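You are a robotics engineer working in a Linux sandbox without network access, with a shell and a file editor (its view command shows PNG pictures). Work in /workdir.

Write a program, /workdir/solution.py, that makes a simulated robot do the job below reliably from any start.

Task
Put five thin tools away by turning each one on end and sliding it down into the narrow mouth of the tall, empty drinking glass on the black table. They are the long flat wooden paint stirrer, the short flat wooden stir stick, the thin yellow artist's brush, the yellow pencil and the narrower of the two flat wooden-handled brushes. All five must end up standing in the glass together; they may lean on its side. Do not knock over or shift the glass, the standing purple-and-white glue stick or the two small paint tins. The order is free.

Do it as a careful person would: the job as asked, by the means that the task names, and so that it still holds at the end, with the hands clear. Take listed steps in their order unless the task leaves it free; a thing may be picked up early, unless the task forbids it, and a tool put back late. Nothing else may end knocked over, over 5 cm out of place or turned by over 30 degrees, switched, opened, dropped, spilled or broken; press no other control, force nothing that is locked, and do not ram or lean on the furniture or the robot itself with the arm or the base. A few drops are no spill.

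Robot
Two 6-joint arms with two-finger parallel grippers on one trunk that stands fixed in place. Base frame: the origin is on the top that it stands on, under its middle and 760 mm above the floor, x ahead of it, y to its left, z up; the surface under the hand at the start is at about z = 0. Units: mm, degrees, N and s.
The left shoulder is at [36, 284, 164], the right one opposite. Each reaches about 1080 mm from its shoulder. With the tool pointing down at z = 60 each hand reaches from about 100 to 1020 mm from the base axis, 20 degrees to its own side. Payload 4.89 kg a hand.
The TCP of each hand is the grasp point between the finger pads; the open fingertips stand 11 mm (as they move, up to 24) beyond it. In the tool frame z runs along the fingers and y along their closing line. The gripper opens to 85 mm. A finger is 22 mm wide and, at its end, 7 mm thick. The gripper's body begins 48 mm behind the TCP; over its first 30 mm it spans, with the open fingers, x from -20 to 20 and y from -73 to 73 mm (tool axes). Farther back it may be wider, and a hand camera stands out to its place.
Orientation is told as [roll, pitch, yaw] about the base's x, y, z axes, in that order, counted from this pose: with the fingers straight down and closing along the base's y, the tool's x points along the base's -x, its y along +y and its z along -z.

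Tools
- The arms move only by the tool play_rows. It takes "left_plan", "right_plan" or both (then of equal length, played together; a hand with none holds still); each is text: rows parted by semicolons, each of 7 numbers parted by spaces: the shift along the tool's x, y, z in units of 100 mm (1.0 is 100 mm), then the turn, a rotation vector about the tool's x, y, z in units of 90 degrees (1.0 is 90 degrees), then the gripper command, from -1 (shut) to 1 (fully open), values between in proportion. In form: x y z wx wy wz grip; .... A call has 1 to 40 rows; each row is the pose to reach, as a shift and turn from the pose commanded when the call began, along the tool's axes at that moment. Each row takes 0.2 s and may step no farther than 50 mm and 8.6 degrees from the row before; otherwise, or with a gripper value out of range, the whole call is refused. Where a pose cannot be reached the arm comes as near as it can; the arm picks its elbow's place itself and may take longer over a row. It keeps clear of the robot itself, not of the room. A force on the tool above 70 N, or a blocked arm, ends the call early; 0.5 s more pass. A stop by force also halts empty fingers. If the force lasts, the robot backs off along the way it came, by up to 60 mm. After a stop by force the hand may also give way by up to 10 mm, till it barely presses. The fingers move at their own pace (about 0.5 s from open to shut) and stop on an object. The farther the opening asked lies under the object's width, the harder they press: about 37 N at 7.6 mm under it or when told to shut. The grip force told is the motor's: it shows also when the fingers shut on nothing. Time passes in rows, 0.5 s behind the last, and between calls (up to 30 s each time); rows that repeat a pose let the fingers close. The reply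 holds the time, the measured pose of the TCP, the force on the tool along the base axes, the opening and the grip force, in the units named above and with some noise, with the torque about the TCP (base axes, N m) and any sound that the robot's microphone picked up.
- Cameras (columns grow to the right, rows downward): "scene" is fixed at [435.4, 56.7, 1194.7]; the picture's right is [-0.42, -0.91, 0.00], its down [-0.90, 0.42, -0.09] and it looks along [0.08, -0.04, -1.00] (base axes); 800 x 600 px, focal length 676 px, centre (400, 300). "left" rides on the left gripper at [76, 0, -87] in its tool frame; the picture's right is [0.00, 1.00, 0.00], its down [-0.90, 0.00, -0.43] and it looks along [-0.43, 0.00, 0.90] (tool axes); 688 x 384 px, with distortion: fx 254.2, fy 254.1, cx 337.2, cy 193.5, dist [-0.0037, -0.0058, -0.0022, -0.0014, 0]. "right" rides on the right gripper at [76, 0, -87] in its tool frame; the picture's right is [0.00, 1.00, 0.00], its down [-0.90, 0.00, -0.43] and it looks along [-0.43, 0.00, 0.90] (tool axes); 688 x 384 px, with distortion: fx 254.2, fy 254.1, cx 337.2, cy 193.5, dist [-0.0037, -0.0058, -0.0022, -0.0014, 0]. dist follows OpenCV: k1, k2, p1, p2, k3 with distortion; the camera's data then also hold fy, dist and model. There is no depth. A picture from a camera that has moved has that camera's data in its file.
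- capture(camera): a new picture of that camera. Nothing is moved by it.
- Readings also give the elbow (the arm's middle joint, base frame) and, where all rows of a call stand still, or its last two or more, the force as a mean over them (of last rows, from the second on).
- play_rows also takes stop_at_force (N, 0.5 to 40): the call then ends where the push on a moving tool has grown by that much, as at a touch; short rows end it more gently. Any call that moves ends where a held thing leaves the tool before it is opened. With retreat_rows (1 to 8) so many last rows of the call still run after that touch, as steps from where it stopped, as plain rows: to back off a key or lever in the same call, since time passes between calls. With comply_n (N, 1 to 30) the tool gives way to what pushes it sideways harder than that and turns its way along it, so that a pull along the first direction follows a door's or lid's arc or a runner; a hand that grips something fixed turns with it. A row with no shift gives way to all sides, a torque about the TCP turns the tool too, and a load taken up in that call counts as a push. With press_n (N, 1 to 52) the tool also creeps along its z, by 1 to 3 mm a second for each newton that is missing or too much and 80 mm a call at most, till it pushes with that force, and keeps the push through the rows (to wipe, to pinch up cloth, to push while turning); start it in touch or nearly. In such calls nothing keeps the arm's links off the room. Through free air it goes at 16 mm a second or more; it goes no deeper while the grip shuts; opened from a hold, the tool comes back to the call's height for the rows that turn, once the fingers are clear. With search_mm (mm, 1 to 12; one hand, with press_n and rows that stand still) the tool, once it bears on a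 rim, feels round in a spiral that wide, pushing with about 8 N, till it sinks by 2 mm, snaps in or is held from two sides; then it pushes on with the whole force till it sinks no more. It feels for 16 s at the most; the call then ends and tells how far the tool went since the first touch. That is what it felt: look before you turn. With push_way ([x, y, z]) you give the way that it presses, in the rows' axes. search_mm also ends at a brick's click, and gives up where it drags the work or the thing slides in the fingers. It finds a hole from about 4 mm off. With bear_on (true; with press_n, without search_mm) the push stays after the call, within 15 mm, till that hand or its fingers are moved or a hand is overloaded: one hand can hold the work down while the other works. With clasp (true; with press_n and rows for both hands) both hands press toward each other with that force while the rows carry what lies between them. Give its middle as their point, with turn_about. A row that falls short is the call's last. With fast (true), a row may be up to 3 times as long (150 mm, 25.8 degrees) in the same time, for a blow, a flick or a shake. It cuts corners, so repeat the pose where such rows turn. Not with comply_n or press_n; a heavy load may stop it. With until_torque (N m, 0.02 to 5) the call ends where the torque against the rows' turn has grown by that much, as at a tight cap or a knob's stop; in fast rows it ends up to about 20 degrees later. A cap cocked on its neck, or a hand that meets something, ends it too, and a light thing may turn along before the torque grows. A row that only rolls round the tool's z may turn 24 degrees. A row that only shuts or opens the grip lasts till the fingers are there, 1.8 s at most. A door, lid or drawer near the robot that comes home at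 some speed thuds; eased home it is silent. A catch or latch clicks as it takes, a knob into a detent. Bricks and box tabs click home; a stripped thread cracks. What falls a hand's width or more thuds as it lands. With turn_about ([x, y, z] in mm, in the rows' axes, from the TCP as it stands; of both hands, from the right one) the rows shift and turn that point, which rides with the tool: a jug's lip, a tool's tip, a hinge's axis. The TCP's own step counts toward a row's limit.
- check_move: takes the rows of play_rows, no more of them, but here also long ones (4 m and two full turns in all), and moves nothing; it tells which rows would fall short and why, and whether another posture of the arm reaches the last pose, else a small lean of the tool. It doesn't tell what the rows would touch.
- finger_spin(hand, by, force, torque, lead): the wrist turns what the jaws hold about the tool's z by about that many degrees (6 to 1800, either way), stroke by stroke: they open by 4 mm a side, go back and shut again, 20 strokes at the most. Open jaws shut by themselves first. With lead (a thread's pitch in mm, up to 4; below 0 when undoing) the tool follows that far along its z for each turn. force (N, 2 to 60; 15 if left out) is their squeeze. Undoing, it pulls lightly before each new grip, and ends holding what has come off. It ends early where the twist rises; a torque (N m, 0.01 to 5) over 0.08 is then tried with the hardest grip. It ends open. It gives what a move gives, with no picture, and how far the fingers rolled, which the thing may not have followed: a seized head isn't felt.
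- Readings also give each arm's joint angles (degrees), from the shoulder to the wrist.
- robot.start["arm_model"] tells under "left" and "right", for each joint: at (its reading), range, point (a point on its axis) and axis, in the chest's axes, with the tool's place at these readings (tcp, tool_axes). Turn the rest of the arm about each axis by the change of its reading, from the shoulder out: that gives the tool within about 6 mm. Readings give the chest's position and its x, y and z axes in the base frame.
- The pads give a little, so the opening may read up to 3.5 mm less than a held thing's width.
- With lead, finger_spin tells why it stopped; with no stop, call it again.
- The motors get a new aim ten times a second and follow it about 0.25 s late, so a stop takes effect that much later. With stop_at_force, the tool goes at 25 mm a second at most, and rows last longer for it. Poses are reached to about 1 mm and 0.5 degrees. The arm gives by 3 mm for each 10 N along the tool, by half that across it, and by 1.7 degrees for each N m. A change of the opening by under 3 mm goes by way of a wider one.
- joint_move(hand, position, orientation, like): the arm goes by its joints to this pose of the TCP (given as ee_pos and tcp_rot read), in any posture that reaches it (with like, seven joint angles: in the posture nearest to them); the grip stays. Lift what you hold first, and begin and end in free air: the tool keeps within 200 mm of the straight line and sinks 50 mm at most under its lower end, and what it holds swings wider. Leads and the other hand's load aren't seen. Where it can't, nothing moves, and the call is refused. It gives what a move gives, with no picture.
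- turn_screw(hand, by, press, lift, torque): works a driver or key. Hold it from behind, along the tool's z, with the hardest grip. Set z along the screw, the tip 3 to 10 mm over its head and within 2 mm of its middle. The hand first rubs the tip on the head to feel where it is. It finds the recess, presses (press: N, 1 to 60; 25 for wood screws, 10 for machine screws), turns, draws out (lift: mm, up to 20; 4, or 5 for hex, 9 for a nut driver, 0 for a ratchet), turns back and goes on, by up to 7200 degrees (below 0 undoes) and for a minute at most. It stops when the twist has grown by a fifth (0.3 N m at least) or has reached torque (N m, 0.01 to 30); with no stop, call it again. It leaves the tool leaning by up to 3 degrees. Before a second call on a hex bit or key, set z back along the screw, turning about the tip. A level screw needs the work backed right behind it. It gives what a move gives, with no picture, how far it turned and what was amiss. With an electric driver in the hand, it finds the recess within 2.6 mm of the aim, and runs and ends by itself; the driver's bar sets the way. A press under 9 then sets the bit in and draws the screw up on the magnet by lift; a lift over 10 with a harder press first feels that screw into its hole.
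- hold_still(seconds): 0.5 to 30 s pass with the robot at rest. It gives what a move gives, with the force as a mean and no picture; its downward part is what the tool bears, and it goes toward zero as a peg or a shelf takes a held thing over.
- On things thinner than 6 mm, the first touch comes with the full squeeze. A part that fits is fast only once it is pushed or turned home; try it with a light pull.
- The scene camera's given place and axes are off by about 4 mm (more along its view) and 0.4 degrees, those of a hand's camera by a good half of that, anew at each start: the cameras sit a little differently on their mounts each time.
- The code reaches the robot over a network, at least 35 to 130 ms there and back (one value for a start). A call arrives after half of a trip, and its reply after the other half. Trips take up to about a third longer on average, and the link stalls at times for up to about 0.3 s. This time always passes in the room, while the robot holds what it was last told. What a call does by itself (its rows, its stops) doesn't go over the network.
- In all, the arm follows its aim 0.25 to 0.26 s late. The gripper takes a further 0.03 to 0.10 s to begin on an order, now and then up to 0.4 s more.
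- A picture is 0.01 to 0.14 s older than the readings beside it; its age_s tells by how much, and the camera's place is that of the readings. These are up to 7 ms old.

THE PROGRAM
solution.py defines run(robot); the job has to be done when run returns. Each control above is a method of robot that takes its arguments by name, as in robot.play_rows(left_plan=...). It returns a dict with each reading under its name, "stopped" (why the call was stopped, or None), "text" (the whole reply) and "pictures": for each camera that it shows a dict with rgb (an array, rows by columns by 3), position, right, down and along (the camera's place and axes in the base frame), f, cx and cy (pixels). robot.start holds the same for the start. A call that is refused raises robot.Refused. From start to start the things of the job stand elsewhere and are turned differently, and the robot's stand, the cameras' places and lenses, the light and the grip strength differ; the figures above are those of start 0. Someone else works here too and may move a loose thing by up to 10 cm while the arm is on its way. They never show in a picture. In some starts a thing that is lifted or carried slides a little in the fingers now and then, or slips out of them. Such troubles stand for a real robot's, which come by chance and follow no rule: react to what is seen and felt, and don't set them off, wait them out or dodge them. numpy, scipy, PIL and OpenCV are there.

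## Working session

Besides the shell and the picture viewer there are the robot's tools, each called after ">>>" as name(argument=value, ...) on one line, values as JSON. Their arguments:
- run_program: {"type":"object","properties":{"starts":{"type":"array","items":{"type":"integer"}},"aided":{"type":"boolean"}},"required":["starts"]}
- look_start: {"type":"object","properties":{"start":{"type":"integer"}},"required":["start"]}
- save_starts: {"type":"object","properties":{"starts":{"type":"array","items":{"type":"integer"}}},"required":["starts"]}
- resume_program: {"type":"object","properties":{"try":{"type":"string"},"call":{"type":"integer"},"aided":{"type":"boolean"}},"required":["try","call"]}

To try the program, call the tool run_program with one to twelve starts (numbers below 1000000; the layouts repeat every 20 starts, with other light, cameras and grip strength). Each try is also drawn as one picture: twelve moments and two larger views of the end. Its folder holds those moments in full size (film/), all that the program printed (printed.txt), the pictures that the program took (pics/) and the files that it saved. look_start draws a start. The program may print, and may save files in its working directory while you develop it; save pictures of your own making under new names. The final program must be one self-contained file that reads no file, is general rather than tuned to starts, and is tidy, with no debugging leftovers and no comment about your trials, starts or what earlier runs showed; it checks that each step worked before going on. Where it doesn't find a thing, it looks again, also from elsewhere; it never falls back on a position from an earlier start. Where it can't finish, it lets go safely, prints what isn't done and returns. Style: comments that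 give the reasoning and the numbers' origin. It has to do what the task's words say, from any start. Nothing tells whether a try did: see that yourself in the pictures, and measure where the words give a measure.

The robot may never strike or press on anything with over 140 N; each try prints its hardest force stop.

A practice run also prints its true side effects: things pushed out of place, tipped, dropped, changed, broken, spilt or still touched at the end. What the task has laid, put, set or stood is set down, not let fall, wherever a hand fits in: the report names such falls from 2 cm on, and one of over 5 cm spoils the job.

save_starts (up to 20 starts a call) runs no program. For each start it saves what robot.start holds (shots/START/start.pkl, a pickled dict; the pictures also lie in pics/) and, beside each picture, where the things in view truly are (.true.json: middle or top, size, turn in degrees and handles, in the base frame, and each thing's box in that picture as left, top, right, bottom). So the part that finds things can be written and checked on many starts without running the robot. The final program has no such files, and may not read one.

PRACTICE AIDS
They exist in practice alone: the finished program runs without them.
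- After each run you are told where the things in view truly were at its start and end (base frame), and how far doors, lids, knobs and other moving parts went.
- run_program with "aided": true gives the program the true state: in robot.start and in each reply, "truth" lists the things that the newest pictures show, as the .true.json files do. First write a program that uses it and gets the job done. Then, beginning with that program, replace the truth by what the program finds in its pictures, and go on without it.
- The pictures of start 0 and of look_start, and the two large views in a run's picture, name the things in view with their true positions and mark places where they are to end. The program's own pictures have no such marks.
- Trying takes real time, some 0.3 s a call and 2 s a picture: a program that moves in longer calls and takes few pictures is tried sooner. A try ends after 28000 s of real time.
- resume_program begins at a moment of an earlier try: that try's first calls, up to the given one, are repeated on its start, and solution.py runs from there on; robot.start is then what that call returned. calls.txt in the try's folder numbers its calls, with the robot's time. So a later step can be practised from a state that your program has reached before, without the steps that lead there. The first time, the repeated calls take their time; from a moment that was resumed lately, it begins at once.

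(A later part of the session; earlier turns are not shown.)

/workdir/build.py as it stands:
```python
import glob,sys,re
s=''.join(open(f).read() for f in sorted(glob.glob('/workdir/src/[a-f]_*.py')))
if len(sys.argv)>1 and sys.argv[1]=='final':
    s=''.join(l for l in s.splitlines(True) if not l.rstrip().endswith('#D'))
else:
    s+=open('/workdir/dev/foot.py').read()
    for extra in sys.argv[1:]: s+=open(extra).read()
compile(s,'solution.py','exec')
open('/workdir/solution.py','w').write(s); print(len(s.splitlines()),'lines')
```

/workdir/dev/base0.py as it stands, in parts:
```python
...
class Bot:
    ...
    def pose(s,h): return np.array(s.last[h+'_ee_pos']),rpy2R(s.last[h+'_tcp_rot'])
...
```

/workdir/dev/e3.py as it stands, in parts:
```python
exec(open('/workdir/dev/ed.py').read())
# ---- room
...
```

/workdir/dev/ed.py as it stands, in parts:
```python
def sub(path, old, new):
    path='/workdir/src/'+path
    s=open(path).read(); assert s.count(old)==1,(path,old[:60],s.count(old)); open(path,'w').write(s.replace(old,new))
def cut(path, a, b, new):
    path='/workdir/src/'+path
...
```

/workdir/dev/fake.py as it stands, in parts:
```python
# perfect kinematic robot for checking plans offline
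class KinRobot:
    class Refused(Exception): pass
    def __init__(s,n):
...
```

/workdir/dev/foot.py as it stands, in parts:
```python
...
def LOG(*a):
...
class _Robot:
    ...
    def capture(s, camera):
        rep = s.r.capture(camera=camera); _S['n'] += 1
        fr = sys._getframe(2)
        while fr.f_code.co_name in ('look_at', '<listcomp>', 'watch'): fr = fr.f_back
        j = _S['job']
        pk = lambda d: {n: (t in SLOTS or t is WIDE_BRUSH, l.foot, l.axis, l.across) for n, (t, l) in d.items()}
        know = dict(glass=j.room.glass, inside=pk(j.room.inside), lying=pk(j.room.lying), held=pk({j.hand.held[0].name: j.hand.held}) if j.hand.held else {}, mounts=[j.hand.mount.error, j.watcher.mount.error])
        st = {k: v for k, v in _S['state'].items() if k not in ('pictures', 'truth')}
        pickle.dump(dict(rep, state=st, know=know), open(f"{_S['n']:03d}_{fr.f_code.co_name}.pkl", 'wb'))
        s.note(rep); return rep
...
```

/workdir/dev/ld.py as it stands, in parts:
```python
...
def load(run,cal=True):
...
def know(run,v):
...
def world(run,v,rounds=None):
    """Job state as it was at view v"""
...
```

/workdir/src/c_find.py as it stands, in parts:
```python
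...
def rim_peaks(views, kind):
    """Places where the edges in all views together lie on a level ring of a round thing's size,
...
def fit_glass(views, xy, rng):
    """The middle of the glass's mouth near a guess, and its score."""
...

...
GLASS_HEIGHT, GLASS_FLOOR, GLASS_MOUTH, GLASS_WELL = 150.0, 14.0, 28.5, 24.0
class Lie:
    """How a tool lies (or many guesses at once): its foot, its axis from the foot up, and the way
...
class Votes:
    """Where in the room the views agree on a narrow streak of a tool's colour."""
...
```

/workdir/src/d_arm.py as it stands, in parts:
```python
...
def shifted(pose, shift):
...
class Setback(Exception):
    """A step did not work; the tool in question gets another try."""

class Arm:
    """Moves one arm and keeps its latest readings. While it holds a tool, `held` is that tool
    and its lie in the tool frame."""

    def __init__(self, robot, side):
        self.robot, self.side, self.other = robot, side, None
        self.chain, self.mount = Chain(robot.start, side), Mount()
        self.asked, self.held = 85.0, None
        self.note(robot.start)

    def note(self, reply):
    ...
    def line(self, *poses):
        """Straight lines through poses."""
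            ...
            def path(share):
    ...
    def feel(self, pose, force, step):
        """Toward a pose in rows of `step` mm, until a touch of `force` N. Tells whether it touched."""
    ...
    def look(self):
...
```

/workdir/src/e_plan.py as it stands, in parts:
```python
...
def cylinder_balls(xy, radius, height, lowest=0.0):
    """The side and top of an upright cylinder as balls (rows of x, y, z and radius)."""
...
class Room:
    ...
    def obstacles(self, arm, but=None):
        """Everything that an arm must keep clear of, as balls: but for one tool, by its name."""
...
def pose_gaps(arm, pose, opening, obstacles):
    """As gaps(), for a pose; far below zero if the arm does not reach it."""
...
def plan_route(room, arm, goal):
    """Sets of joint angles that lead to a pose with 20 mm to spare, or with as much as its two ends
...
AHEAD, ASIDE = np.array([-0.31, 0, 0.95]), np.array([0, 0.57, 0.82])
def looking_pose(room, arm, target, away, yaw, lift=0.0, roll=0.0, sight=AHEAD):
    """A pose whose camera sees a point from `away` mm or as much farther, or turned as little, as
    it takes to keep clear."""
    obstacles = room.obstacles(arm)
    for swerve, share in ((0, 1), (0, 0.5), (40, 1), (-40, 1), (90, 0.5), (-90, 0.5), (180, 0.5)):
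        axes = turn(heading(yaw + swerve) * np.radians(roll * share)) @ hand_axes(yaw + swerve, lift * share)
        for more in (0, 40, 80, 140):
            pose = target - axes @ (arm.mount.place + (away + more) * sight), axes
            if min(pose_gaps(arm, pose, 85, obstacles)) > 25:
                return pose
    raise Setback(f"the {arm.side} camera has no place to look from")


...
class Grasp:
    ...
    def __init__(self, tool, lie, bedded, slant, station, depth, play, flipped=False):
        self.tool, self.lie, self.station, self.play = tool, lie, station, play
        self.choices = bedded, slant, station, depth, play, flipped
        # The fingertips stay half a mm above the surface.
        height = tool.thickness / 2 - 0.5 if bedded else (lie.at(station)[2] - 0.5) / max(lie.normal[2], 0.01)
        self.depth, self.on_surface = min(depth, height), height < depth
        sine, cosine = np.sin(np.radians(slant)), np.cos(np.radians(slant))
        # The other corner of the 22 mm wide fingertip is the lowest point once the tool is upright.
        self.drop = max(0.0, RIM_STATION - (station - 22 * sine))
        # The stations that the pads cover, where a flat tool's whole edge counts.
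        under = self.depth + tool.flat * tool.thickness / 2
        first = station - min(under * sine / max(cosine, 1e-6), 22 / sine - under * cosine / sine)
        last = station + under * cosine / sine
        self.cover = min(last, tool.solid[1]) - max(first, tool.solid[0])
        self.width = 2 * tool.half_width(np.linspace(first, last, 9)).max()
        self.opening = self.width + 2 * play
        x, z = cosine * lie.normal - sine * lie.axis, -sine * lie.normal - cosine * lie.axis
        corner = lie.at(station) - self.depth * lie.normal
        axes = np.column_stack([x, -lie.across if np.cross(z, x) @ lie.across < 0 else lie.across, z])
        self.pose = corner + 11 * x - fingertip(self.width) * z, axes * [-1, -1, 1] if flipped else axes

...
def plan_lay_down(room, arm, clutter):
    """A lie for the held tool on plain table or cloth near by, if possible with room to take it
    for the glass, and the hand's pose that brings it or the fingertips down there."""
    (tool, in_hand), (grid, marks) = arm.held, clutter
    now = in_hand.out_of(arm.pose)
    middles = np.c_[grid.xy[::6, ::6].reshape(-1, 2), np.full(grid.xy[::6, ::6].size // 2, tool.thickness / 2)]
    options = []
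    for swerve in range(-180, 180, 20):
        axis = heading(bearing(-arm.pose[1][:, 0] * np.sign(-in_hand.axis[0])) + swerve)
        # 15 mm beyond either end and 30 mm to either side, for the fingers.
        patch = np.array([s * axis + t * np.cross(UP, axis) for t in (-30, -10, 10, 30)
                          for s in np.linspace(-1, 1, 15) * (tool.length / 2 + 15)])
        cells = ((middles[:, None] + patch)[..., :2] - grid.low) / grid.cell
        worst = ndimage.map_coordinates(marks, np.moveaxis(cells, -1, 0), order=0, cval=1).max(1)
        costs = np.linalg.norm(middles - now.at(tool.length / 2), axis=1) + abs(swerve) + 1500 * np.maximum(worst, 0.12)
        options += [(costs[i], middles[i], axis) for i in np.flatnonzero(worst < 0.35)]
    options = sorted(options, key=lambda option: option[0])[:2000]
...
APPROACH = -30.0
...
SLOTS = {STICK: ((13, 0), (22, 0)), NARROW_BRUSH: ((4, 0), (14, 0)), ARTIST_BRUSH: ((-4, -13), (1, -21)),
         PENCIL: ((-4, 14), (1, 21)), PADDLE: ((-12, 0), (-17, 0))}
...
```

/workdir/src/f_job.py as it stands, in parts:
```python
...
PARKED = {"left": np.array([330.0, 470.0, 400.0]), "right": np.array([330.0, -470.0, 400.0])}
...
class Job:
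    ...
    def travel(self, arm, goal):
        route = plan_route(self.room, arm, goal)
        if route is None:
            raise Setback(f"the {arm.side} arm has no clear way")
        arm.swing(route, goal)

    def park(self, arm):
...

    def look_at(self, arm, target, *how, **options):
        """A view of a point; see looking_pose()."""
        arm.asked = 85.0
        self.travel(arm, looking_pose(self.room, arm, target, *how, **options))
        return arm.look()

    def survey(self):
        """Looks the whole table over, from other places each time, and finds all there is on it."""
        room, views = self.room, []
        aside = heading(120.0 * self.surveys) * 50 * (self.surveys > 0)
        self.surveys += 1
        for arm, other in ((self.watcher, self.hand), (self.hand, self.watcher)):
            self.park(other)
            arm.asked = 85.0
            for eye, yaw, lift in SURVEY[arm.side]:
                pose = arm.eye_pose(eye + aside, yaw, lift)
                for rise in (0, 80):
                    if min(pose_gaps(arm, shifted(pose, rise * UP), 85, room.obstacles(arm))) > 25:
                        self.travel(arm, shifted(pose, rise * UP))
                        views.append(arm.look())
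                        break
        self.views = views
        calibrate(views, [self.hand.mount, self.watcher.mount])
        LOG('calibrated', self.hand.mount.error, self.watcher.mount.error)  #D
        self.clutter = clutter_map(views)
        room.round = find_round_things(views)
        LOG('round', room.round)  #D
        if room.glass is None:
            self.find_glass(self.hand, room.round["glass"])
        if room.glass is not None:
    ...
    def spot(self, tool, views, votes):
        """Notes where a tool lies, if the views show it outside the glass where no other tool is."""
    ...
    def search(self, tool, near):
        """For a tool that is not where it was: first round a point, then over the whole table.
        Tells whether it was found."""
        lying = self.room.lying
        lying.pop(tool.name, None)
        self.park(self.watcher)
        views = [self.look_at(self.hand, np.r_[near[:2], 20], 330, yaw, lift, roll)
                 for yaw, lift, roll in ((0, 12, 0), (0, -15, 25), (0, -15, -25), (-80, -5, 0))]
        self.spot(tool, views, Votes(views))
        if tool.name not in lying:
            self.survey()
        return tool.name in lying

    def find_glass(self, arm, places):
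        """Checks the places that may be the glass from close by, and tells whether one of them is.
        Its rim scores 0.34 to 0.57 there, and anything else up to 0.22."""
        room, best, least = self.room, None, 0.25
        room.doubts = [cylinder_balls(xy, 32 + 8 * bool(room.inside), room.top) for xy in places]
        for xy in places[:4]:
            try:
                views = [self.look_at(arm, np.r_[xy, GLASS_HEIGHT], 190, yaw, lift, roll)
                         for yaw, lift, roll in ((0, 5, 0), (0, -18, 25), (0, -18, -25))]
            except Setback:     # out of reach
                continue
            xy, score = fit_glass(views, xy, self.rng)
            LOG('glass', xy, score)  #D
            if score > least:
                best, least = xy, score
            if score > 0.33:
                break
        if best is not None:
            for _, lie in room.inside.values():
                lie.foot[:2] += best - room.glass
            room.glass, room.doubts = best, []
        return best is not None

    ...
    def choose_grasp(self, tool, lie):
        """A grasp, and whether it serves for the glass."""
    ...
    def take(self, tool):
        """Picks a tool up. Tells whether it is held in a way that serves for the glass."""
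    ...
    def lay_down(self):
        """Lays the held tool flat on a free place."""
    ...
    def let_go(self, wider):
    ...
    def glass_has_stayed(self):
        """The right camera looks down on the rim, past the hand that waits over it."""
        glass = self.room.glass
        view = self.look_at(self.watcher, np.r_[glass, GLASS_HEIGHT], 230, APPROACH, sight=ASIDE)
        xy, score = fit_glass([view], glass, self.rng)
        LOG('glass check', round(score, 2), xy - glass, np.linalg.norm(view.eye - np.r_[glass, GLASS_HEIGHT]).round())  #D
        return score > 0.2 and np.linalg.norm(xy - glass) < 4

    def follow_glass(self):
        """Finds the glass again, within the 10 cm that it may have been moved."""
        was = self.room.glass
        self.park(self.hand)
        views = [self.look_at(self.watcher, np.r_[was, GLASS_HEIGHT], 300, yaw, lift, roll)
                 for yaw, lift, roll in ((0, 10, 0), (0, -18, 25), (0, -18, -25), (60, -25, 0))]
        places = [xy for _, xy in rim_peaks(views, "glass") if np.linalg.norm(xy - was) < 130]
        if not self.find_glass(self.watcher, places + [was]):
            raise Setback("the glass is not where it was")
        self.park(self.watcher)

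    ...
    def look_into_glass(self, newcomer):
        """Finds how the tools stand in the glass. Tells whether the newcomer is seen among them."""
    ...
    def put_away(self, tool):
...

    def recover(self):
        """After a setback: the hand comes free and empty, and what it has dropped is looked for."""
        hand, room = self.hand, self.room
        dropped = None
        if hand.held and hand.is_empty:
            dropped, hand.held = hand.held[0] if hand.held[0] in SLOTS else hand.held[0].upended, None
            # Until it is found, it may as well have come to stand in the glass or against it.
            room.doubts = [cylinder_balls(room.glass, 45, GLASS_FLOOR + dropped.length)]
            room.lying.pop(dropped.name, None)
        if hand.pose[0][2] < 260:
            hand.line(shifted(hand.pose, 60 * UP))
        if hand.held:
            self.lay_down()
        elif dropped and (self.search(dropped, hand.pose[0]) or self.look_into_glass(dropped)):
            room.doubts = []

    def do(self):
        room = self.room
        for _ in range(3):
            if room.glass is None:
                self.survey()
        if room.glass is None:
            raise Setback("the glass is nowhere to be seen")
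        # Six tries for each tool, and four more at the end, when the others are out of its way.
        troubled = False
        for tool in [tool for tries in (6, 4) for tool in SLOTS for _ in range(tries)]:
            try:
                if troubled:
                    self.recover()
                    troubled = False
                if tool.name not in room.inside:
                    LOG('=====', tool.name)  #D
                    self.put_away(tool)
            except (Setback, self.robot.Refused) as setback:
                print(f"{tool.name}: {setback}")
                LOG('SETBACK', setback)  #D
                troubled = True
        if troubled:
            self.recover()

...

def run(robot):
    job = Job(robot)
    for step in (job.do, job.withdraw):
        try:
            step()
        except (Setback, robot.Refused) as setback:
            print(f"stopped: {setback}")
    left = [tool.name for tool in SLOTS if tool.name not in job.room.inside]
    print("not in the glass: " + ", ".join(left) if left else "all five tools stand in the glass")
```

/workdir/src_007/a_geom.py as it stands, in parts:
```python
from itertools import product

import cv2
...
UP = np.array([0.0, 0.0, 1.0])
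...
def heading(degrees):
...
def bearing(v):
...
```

```bash
cd /workdir; cat dev/ed.py; cat > dev/e4.py <<'EOF'
exec(open('/workdir/dev/ed.py').read())
sub(E,'''        axes = np.column_stack([x, -lie.across if np.cross(z, x) @ lie.across < 0 else lie.across, z])
''','''        axes = np.column_stack([x, lie.across, z])
''')
sub(E,'''heading(bearing(-arm.pose[1][:, 0] * np.sign(-in_hand.axis[0])) + swerve)''','''heading(bearing(now.across) - 90 + swerve)''')
sub(D,'''class Arm:
''','''class NoWay(Setback):
    """A move was not begun, as the arm would not reach or not keep clear."""


class Arm:
''')
sub(E,'''raise Setback(f"the {arm.side} camera has no place to look from")''','''raise NoWay(f"the {arm.side} camera has no place to look from")''')
sub(F,'''raise Setback(f"the {arm.side} arm has no clear way")''','''raise NoWay(f"the {arm.side} arm has no clear way")''')
sub(A,'''from itertools import product
''','''from contextlib import suppress
from itertools import product
''')
sub(F,'''    def survey(self):
''','''    def look_round(self, arm, target, away, ways):
        """Views of a point in several ways, each as (yaw, lift, roll): those that the arm can take."""
        views = []
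        for way in ways:
            with suppress(NoWay):
                views.append(self.look_at(arm, target, away, *way))
        return views

    def survey(self):
''')
cut(F,'''                for rise in (0, 80):''','''        self.views = views''','''                clear = [shifted(pose, rise * UP) for rise in (0, 80)
                         if min(pose_gaps(arm, shifted(pose, rise * UP), 85, room.obstacles(arm))) > 25]
                if clear and plan_route(room, arm, clear[0]):
                    self.travel(arm, clear[0])
                    views.append(arm.look())
''')
cut(F,'''        views = [self.look_at(self.hand, np.r_[near[:2], 20], 330''','''        if tool.name not in lying:
            self.survey()''','''        views = self.look_round(self.hand, np.r_[near[:2], 20], 330,
                                ((0, 12, 0), (0, -15, 25), (0, -15, -25), (-80, -5, 0)))
        if len(views) > 1:
            self.spot(tool, views, Votes(views))
''')
cut(F,'''            try:
                views = [self.look_at(arm, np.r_[xy, GLASS_HEIGHT], 190''','''            xy, score = fit_glass(views, xy, self.rng)
            LOG('glass', xy''','''            views = self.look_round(arm, np.r_[xy, GLASS_HEIGHT], 190, ((0, 5, 0), (0, -18, 25), (0, -18, -25)))
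            if len(views) < 2:
                continue
''')
cut(F,'''        views = [self.look_at(self.watcher, np.r_[was, GLASS_HEIGHT], 300''','''        if not self.find_glass(self.watcher''','''        views = self.look_round(self.watcher, np.r_[was, GLASS_HEIGHT], 300,
                                ((0, 10, 0), (0, -18, 25), (0, -18, -25), (60, -25, 0)))
        places = [xy for _, xy in rim_peaks(views, "glass") if np.linalg.norm(xy - was) < 130] if views else []
''')
cut(F,'''    def recover(self):''','''    def do(self):''','''    def recover(self, tool):
        """After a setback: the hand comes free and empty, and what it has dropped is looked for."""
        hand, room = self.hand, self.room
        if hand.held and hand.is_empty:
            hand.held, self.lost[tool.name] = None, hand.pose[0]
            # Until it is found, it may as well have come to stand in the glass or against it.
            room.doubts = [cylinder_balls(room.glass, 45, GLASS_FLOOR + tool.length)]
        if hand.pose[0][2] < 260:
            hand.line(shifted(hand.pose, 60 * UP))
        if hand.held:
            self.lay_down()
        if tool.name in self.lost:
            if not self.search(tool, self.lost.pop(tool.name)):
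                self.look_into_glass(tool)
        room.doubts = []

''')
cut(F,'''        troubled = False
        for tool in [tool for tries''','''def run(robot):''','''        troubled = None
        for tool in [tool for tries in (6, 4) for tool in SLOTS for _ in range(tries)]:
            try:
                if troubled:
                    self.recover(troubled)
                    troubled = None
                if tool.name not in room.inside:
                    LOG('=====', tool.name)  #D
                    self.put_away(tool)
            except (Setback, self.robot.Refused) as setback:
                troubled = troubled or tool
                print(f"{troubled.name}: {setback}")
                LOG('SETBACK', setback)  #D
        if troubled:
            self.recover(troubled)

    def withdraw(self):
        """Both hands end empty and away from the things. What is still held is set down there."""
        hand = self.hand
        if hand.is_empty:
            hand.held = None
        for arm in (self.watcher, hand):
            self.park(arm)
        if hand.held:
            hand.feel(shifted(hand.pose, -hand.pose[0][2] * UP), force=4, step=4)
            self.let_go(20)
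            hand.line(shifted(hand.pose, 150 * UP))


''')
EOF
python3 dev/e4.py && python3 build.py && sed -n 60,100p src/f_job.py
```

```text
def sub(path, old, new):
    path='/workdir/src/'+path
    s=open(path).read(); assert s.count(old)==1,(path,old[:60],s.count(old)); open(path,'w').write(s.replace(old,new))
def cut(path, a, b, new):
    path='/workdir/src/'+path
    s=open(path).read(); assert s.count(a)==1,(path,a,s.count(a)); i=s.index(a); j=s.index(b,i) if b else len(s); open(path,'w').write(s[:i]+new+s[j:])
A,B,C,D,E,F='a_geom.py b_view.py c_find.py d_arm.py e_plan.py f_job.py'.split()
1702 lines
        self.surveys += 1
        for arm, other in ((self.watcher, self.hand), (self.hand, self.watcher)):
            self.park(other)
            arm.asked = 85.0
            for eye, yaw, lift in SURVEY[arm.side]:
                pose = arm.eye_pose(eye + aside, yaw, lift)
                clear = [shifted(pose, rise * UP) for rise in (0, 80)
                         if min(pose_gaps(arm, shifted(pose, rise * UP), 85, room.obstacles(arm))) > 25]
                if clear and plan_route(room, arm, clear[0]):
                    self.travel(arm, clear[0])
                    views.append(arm.look())
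        self.views = views
        calibrate(views, [self.hand.mount, self.watcher.mount])
        LOG('calibrated', self.hand.mount.error, self.watcher.mount.error)  #D
        self.clutter = clutter_map(views)
        room.round = find_round_things(views)
        LOG('round', room.round)  #D
        if room.glass is None:
            self.find_glass(self.hand, room.round["glass"])
        if room.glass is not None:
            votes = Votes(views)
            room.lying.clear()
            for tool in SLOTS:
                if tool.name not in room.inside:
                    self.spot(tool, views, votes)
        for view in views:      # only their features are needed from now on
            view.blurred.clear()

    def spot(self, tool, views, votes):
        """Notes where a tool lies, if the views show it outside the glass where no other tool is."""
        room = self.room
        for score, lie in search_tool(views, votes, tool, self.rng):
            LOG('spot', tool.name, round(score, 2), room.is_taken(tool, lie), DESC(tool, lie))  #D
            if score > FOUND and not room.is_taken(tool, lie) and not room.is_in_glass(tool, lie):
                room.lying[tool.name] = tool, rested(tool, lie)
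                wide = wide_brush_beside(views, lie, self.rng) if tool is NARROW_BRUSH else None
                if wide:
                    room.lying[WIDE_BRUSH.name] = WIDE_BRUSH, wide
                return

    def search(self, tool, near):
```

```bash
cd /workdir; cat > dev/t1.py <<'EOF'
exec(open('/workdir/dev/ld.py').read())
import os
LOG=lambda *a:None
class T: pass
for run in sorted(glob.glob('/workdir/runs/00[67]_start*'),key=lambda r:int(r.split('start')[-1])):
    fs=sorted(glob.glob(run+'/[0-9]*_examine.pkl'))
    if not fs or not os.path.exists(run+'/log.txt'): continue
    v=T(); v.tag=fs[0].split('/')[-1][:-4]
    try: job=world(run,v)
    except Exception as e: print(run,'ERR',e); continue
    room=job.room; out=[]
    for tool in SLOTS:
        if tool.name not in room.lying: continue
        t=time.time(); lie=room.lying[tool.name][1]
        g,fg=job.choose_grasp(tool,lie)
        fi,re=pose_gaps(job.hand,g.pose,g.opening,room.obstacles(job.hand,but=tool.name))
        out.append(f"{tool.name[:3]} {int(fg)}{int(g.tool is tool)} {g.choices[1]} {g.choices[2]:.0f} d{g.depth:.1f} p{g.play} f{int(g.choices[5])} r{np.degrees(np.arcsin(g.lie.across[2])):.0f} c{g.cover:.0f} dr{g.drop:.0f} g{fi:.1f},{re:.0f} {time.time()-t:.1f}s")
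        del room.lying[tool.name]
    print(run.split('start')[-1],' | '.join(out))
EOF
python3 dev/t1.py
```

```text
1 sti 11 62 150 d10.0 p6 f0 r0 c13 dr8 g20.8,50 0.0s | nar 01 76 98 d3.5 p2 f0 r0 c23 dr62 g1.9,25 11.2s | art 11 76 170 d6.0 p6 f0 r0 c19 dr0 g4.2,2 1.5s | pen 10 76 164 d3.4 p6 f0 r0 c14 dr0 g80.3,22 0.0s | pai 11 62 228 d15.0 p6 f0 r0 c25 dr0 g35.2,42 0.0s
2 sti 11 62 150 d10.0 p6 f0 r0 c13 dr8 g21.0,50 0.0s | nar 01 76 98 d3.5 p2 f0 r0 c23 dr62 g2.0,26 7.4s | art 11 76 162 d3.5 p6 f0 r0 c15 dr0 g4.0,11 1.5s | pen 00 90 82 d3.4 p6 f0 r0 c22 dr79 g45.1,12 0.5s | pai 11 62 228 d15.0 p6 f0 r0 c25 dr0 g34.7,42 0.0s
3 sti 11 69 150 d10.0 p6 f0 r0 c13 dr10 g18.7,20 0.1s | nar 01 76 98 d3.5 p2 f0 r0 c23 dr62 g1.8,25 7.8s | art 11 76 166 d3.5 p6 f0 r0 c15 dr0 g4.6,5 1.5s | pen 10 76 164 d3.4 p6 f0 r0 c14 dr0 g50.0,22 0.0s | pai 11 62 228 d15.0 p6 f0 r0 c25 dr0 g33.9,41 0.0s
4 sti 10 62 150 d10.0 p6 f0 r0 c13 dr8 g21.3,51 0.0s | nar 01 90 98 d3.5 p2 f0 r0 c22 dr63 g1.3,29 7.9s | art 11 76 166 d6.0 p6 f0 r0 c23 dr0 g3.9,5 1.2s | pen 10 76 164 d3.4 p6 f0 r0 c14 dr0 g68.1,22 0.0s | pai 11 62 228 d15.0 p6 f0 r0 c25 dr0 g36.3,42 0.0s
5 sti 11 62 150 d10.0 p6 f0 r0 c13 dr8 g21.4,51 0.0s | nar 01 76 98 d3.5 p2 f0 r0 c23 dr62 g2.8,27 5.7s | art 11 76 166 d6.0 p6 f0 r0 c23 dr0 g4.0,8 0.9s | pen 10 76 164 d3.4 p6 f0 r0 c14 dr0 g26.7,7 0.1s | pai 11 62 228 d15.0 p6 f0 r0 c25 dr0 g35.2,42 0.0s
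6 sti 11 62 150 d10.0 p6 f0 r0 c13 dr8 g20.8,27 0.0s | nar 01 90 98 d3.5 p2 f0 r0 c22 dr63 g1.4,29 8.0s | art 11 76 166 d3.5 p6 f0 r0 c15 dr0 g4.6,4 1.5s | pen 10 76 164 d3.4 p6 f0 r0 c14 dr0 g114.5,22 0.0s | pai 10 62 228 d15.0 p6 f0 r0 c25 dr0 g33.9,41 0.1s
8 sti 11 62 150 d10.0 p6 f0 r0 c13 dr8 g20.5,47 0.0s | nar 01 76 98 d3.5 p2 f0 r0 c23 dr62 g2.1,26 7.2s | art 11 76 166 d3.5 p6 f0 r0 c15 dr0 g4.2,7 1.7s | pen 10 76 164 d3.4 p6 f0 r0 c14 dr0 g72.8,22 0.0s | pai 11 62 228 d15.0 p6 f0 r0 c25 dr0 g34.0,41 0.0s
9 sti 10 62 150 d10.0 p6 f0 r0 c13 dr8 g20.8,50 0.0s | nar 01 90 98 d3.5 p2 f0 r0 c22 dr63 g1.5,29 7.8s | art 11 76 162 d3.5 p6 f0 r0 c15 dr0 g4.4,10 1.4s | pen 10 76 164 d3.4 p6 f0 r0 c14 dr0 g126.8,22 0.0s | pai 11 62 228 d15.0 p6 f0 r0 c25 dr0 g34.7,41 0.0s
10 sti 10 62 150 d10.0 p6 f0 r0 c13 dr8 g21.0,50 0.0s | nar 01 76 98 d3.5 p2 f0 r0 c23 dr62 g2.0,25 7.5s | art 11 76 162 d3.5 p6 f0 r0 c15 dr0 g4.3,11 1.5s | pen 10 76 164 d3.4 p6 f0 r0 c14 dr0 g88.5,22 0.0s | pai 11 62 228 d15.0 p6 f0 r0 c25 dr0 g34.0,41 0.0s
13 sti 10 62 150 d10.0 p6 f0 r0 c13 dr8 g20.9,50 0.0s | nar 01 76 98 d3.5 p2 f0 r0 c23 dr62 g1.6,25 8.5s | art 11 76 166 d6.0 p6 f0 r0 c23 dr0 g3.7,5 1.4s | pen 10 76 164 d3.4 p6 f0 r0 c14 dr0 g88.2,22 0.0s | pai 11 62 228 d15.0 p6 f0 r0 c25 dr0 g35.2,42 0.0s
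15 sti 10 62 150 d10.0 p6 f0 r0 c13 dr8 g20.6,50 0.0s | nar 01 76 98 d3.5 p2 f0 r0 c23 dr62 g1.6,25 7.8s | art 11 76 170 d6.0 p6 f0 r0 c19 dr0 g4.3,1 1.3s | pen 10 76 164 d3.4 p6 f0 r0 c14 dr0 g139.1,22 0.0s | pai 11 62 228 d15.0 p6 f0 r0 c25 dr0 g35.2,42 0.0s
16 sti 10 62 150 d10.0 p6 f0 r0 c13 dr8 g20.7,50 0.1s | nar 01 76 98 d3.5 p2 f0 r0 c23 dr62 g1.5,25 8.0s | art 11 76 162 d3.5 p6 f0 r0 c15 dr0 g3.7,10 1.7s | pen 10 76 164 d3.4 p6 f0 r0 c14 dr0 g119.6,22 0.0s | pai 10 62 228 d15.0 p6 f0 r0 c25 dr0 g33.9,41 0.1s
17 sti 11 62 150 d10.0 p6 f0 r0 c13 dr8 g20.8,50 0.0s | nar 01 76 98 d3.5 p2 f0 r0 c23 dr62 g1.6,25 7.9s | art 11 76 166 d3.5 p6 f0 r0 c15 dr0 g4.4,4 1.5s | pen 10 76 164 d3.4 p6 f0 r0 c14 dr0 g116.5,22 0.0s | pai 11 62 228 d15.0 p6 f0 r0 c25 dr0 g34.8,42 0.0s
```

```bash
cd /workdir; cat > dev/t2.py <<'EOF'
exec(open('/workdir/dev/ld.py').read()); exec(open('/workdir/dev/fake.py').read())
import os
LOG=lambda *a:None
class T: pass
for run in sorted(glob.glob('/workdir/runs/00[67]_start*'),key=lambda r:int(r.split('start')[-1])):
    fs=sorted(glob.glob(run+'/[0-9]*_measure_hold.pkl'))
    if not fs or not os.path.exists(run+'/log.txt'): continue
    out=[]
    for f in fs[::2]:
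        v=T(); v.tag=f.split('/')[-1][:-4]
        job=world(run,v); room=job.room; w=job.watcher
        pose0=w.pose
        t=time.time()
        try:
            p=looking_pose(room,w,np.r_[room.glass,GLASS_HEIGHT],230,APPROACH,sight=ASIDE)
            eye=p[0]+p[1]@w.mount.place
            r=plan_route(room,w,p)
            d=eye-np.r_[room.glass,GLASS_HEIGHT]
            out.append(f"{job.hand.held[0].name[:3]} {d.round()} {r and len(r)} {time.time()-t:.1f}s")
        except Setback as e: out.append(str(e))
    print(run.split('start')[-1],' | '.join(out))
# stick flat on table
job=world(run,v); job.room.lying={}; job.room.inside={}; job.hand.held=None
job.watcher.note(job.robot.start)
for tool in SLOTS:
  for yaw in (0,60,120):
    lie=Lie(np.array([640,330,tool.thickness/2])-heading(yaw)*tool.length/2,heading(yaw))
    g,fg=job.choose_grasp(tool,lie); print(tool.name,yaw,fg,g.tool is tool,g.choices,round(g.cover,1),round(g.drop,1))
EOF
python3 dev/t2.py
```

```text
1 sti [ -88. -153.  254.] 1 0.1s | nar [ -66. -114.  189.] 3 0.3s | art [ -77. -133.  221.] None 0.5s | pen [ -66. -114.  189.] 1 0.1s | pai [ -66. -114.  189.] 1 0.1s
2 sti [ -88. -153.  254.] 2 0.1s | art [ -77. -133.  221.] 3 0.2s | pen [ -66. -114.  189.] 1 0.1s | pai [ -66. -114.  189.] 1 0.1s | nar [ -66. -114.  189.] 1 0.1s
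3 sti [ -88. -153.  254.] 1 0.1s | nar [ -66. -114.  189.] 3 0.2s | art [ -77. -133.  221.] 3 0.2s | pen [ -66. -114.  189.] 1 0.1s | pai [ -66. -114.  189.] 1 0.1s
4 sti [ -88. -153.  254.] 2 0.1s | nar [ -66. -114.  189.] 3 0.2s | art [ -77. -133.  221.] 3 0.2s | pen [ -66. -114.  189.] 1 0.1s | pai [ -66. -114.  189.] 1 0.1s
5 sti [ -88. -153.  254.] 3 0.1s | nar [ -66. -114.  189.] 3 0.2s | art [ -88. -153.  254.] 3 0.2s | pen [ -66. -114.  189.] 1 0.1s | pai [ -66. -114.  189.] 1 0.1s
6 sti [ -88. -153.  254.] 2 0.2s | nar [ -77. -133.  221.] 3 0.3s | art [ -88. -153.  254.] 3 0.2s | pen [ -66. -114.  189.] 1 0.1s | pai [ -66. -114.  189.] 1 0.1s
8 sti [ -88. -153.  254.] 2 0.1s | nar [ -77. -133.  221.] 3 0.2s | art [ -77. -133.  221.] None 0.4s | pen [ -66. -114.  189.] 1 0.1s | pai [ -66. -114.  189.] 1 0.1s
9 sti [ -88. -153.  254.] 2 0.1s | nar [ -66. -114.  189.] 3 0.2s | art [ -77. -133.  221.] 3 0.2s | pen [ -66. -114.  189.] 1 0.1s | pai [ -66. -114.  189.] 1 0.1s
10 sti [ -88. -153.  254.] 2 0.1s | nar [ -77. -133.  221.] 3 0.2s | art [ -77. -133.  221.] 3 0.2s | pen [ -66. -114.  189.] 1 0.1s | pai [ -66. -114.  189.] 1 0.1s
15 nar [ -66. -114.  189.] 2 0.2s | art [ -77. -133.  221.] 3 0.2s | pen [ -66. -114.  189.] 1 0.1s | pai [ -66. -114.  189.] 1 0.1s
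16 sti [ -88. -153.  254.] 2 0.1s | nar [ -66. -114.  189.] 3 0.2s | art [ -77. -133.  221.] 3 0.2s | pen [ -66. -114.  189.] 1 0.1s | pai [ -66. -114.  189.] 1 0.1s
17 sti [ -88. -153.  254.] 2 0.1s | nar [ -66. -114.  189.] 3 0.2s | art [ -77. -133.  221.] 3 0.3s | pen [ -66. -114.  189.] 1 0.1s | pai [ -66. -114.  189.] 1 0.1sTraceback (most recent call last):
  File "/workdir/dev/t2.py", line 28, in <module>
    g,fg=job.choose_grasp(tool,lie); print(tool.name,yaw,fg,g.tool is tool,g.choices,round(g.cover,1),round(g.drop,1))
         ~~~~~~~~~~~~~~~~^^^^^^^^^^
  File "/workdir/src/f_job.py", line 178, in choose_grasp
    raise Setback("the fingers find no room to take it")
Setback: the fingers find no room to take it
```

```bash
cd /workdir; cat > dev/t3.py <<'EOF'
exec(open('/workdir/dev/ld.py').read()); exec(open('/workdir/dev/fake.py').read())
import os
LOG=lambda *a:None
class T: pass
run='/workdir/runs/007_start17'
v=T(); v.tag=sorted(glob.glob(run+'/[0-9]*_examine.pkl'))[0].split('/')[-1][:-4]
job=world(run,v); job.room.lying={}; job.room.inside={}; job.hand.held=None
print(job.room.round, job.room.glass)
for tool in SLOTS:
  for xy,yaw in (((400,330),0),((400,330),60),((640,30),120),((800,0),20)):
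    lie=Lie(np.array([*xy,tool.thickness/2])-heading(yaw)*tool.length/2,heading(yaw))
    try: g,fg=job.choose_grasp(tool,lie); print(tool.name,xy,yaw,fg,g.tool is tool,g.choices,round(g.cover,1),round(g.drop,1))
    except Setback as e: print(tool.name,xy,yaw,e)
rng=np.random.default_rng(0)
for run in ['007_start17','007_start16','006_start3','007_start8']:
    run='/workdir/runs/'+run
    V=[v for v in load(run) if 'measure_hold' in v.tag and v.hand=='right']
    for v in V:
        g=know(run,v)['glass']; xy,s=fit_glass([v],g,rng)
        print(v.tag,(xy-g).round(1),round(s,2),[round(fit_glass([v],g+heading(a)[:2]*r,rng)[1],2) for a,r in ((0,15),(60,15),(150,20),(240,15),(0,40),(90,60),(180,50),(270,70))])
EOF
python3 dev/t3.py
```

```text
{'stand': [array([ 604., -212.])], 'cup': [array([586., 320.]), array([686., 350.]), array([586., 420.]), array([586., 520.]), array([686., 470.])], 'tin': [array([830.,   0.]), array([500., 180.])], 'glue': [array([982., 142.])], 'glass': [array([580.,  70.]), array([534., 388.]), array([530., 460.]), array([578., 222.])]} [580.52  70.26]
stir stick (400, 330) 0 True True (False, 62, np.int64(142), 3.5, 6, False) 3.6 16.4
stir stick (400, 330) 60 True True (False, 62, np.int64(142), 3.5, 6, False) 3.6 16.4
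stir stick (640, 30) 120 the fingers find no room to take it
stir stick (800, 0) 20 False False (False, 69, np.float64(118.0), 3.5, 6, False) 4.5 41.5
narrow brush (400, 330) 0 True True (False, 76, np.int64(162), 3.5, 6, False) 19.3 0.0
narrow brush (400, 330) 60 True True (False, 76, np.int64(162), 3.5, 6, False) 19.3 0.0
narrow brush (640, 30) 120 False False (False, 76, np.float64(110.0), 3.5, 6, True) 22.7 50.3
narrow brush (800, 0) 20 False True (False, 90, np.int64(56), 3.5, 6, False) 22.0 105.0
artist's brush (400, 330) 0 True True (False, 76, np.int64(166), 6, 6, False) 16.6 0.0
artist's brush (400, 330) 60 True True (False, 76, np.int64(166), 6, 6, False) 16.6 0.0
artist's brush (640, 30) 120 False False (False, 76, np.float64(100.0), 6, 6, True) 16.6 60.3
artist's brush (800, 0) 20 False False (False, 69, np.float64(124.0), 6, 6, False) 11.7 35.5
pencil (400, 330) 0 True True (False, 76, np.int64(158), 3.5, 6, False) 14.5 2.3
pencil (400, 330) 60 True False (False, 76, np.float64(164.0), 3.5, 6, False) 14.5 0.0
pencil (640, 30) 120 False False (False, 76, np.float64(100.0), 3.5, 2.7, True) 14.5 60.3
pencil (800, 0) 20 True False (False, 76, np.float64(154.0), 3.5, 6, False) 14.5 6.3
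paint stirrer (400, 330) 0 True True (False, 69, np.int64(228), 3.5, 6, False) 10.5 0.0
paint stirrer (400, 330) 60 True True (False, 69, np.int64(228), 3.5, 6, False) 10.5 0.0
paint stirrer (640, 30) 120 the fingers find no room to take it
paint stirrer (800, 0) 20 False False (False, 69, np.float64(164.0), 3.5, 6, False) 10.5 0.0
049_measure_hold [9.9 2.6] 0.17 [0.18, 0.18, 0.18, 0.2, 0.16, 0.01, 0.09, 0.06]
102_measure_hold [5.5 2.5] 0.23 [0.23, 0.23, 0.18, 0.26, 0.02, -0.01, 0.07, 0.13]
131_measure_hold [4.4 1.3] 0.27 [0.15, 0.23, 0.14, 0.22, 0.17, 0.0, 0.13, 0.12]
162_measure_hold [3.3 0.2] 0.26 [0.17, 0.19, 0.18, 0.2, 0.16, 0.16, 0.13, 0.09]
195_measure_hold [5.6 0.5] 0.27 [0.27, 0.19, 0.07, 0.18, 0.17, 0.2, 0.13, 0.14]
049_measure_hold [5.9 0.2] 0.16 [0.15, 0.14, 0.12, 0.23, 0.14, -0.01, -0.01, 0.11]
103_measure_hold [6.1 1. ] 0.25 [0.25, 0.22, 0.14, 0.26, 0.01, 0.02, -0.02, -0.01]
135_measure_hold [6.1 0.9] 0.27 [0.27, 0.24, 0.07, 0.28, 0.26, -0.01, 0.1, 0.12]
172_measure_hold [6.2 0.5] 0.28 [0.28, 0.18, 0.11, 0.27, 0.15, -0.01, 0.02, 0.12]
205_measure_hold [5.9 0.9] 0.31 [0.31, 0.23, 0.05, 0.05, 0.2, -0.01, 0.04, 0.17]
053_measure_hold [-2.1 -2.6] 0.39 [0.11, 0.23, 0.2, 0.39, 0.14, 0.09, 0.62, 0.13]
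108_measure_hold [-2.4 -4.4] 0.31 [0.13, 0.06, 0.19, 0.31, 0.15, 0.11, 0.63, 0.09]
142_measure_hold [-1.9 -2.9] 0.27 [0.11, 0.1, 0.17, 0.27, 0.16, 0.59, 0.28, 0.17]
177_measure_hold [-1.9 -2.9] 0.3 [0.13, 0.1, 0.11, 0.3, 0.27, 0.12, 0.63, 0.15]
213_measure_hold [-2.2 -2.9] 0.31 [0.15, 0.16, 0.12, 0.3, 0.16, 0.25, 0.67, -0.02]
053_measure_hold [-3. -3.] 0.31 [0.15, 0.15, 0.19, 0.31, 0.24, 0.13, 0.22, 0.2]
110_measure_hold [-5.9 -5.5] 0.2 [0.15, 0.15, 0.16, 0.18, 0.3, 0.13, 0.45, 0.1]
142_measure_hold [-2.6 -2.6] 0.3 [0.14, 0.62, 0.17, 0.3, 0.24, 0.17, 0.24, 0.05]
179_measure_hold [-2.1 -2.3] 0.22 [0.11, 0.6, 0.11, 0.12, 0.25, 0.14, 0.27, 0.17]
211_measure_hold [-2.3 -2.3] 0.29 [0.18, 0.58, 0.2, 0.13, 0.22, 0.24, 0.26, 0.26]
```

```bash
cd /workdir; cat > dev/e5.py <<'EOF'
exec(open('/workdir/dev/ed.py').read())
sub(F,'''        route = plan_route(self.room, arm, goal)
        if route is None:
''','''        """To a pose, if need be by way of the arm's parking place."""
        route = plan_route(self.room, arm, goal)
        if route is None and goal[0] is not PARKED[arm.side]:
            self.park(arm)
            route = plan_route(self.room, arm, goal)
        if route is None:
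''')
sub(F,'''    def look_at(self, arm, target, *how, **options):''','''    def look_at(self, arm, target, *how):''')
sub(F,'''looking_pose(self.room, arm, target, *how, **options)''','''looking_pose(self.room, arm, target, *how)''')
sub(F,'''each as (yaw, lift, roll): those that the arm can take."""''','''as for looking_pose(): those that the arm can take."""''')
cut(F,'''        view = self.look_at(self.watcher, np.r_[glass, GLASS_HEIGHT], 230''','''        return score > 0.2 and''','''        views = self.look_round(self.watcher, np.r_[glass, GLASS_HEIGHT], 230, [(APPROACH, 0, 0, ASIDE)])
        xy, score = fit_glass(views, glass, self.rng) if views else (glass, 0)
        LOG('glass check', round(score, 2), xy - glass, [np.linalg.norm(view.eye - np.r_[glass, GLASS_HEIGHT]).round() for view in views])  #D
''')
EOF
python3 dev/e5.py && sed -i "s/in ('look_at', '<listcomp>', 'watch')/in ('look_at', '<listcomp>', 'watch', 'look_round')/" dev/foot.py && python3 build.py
```

```text
1706 lines
```

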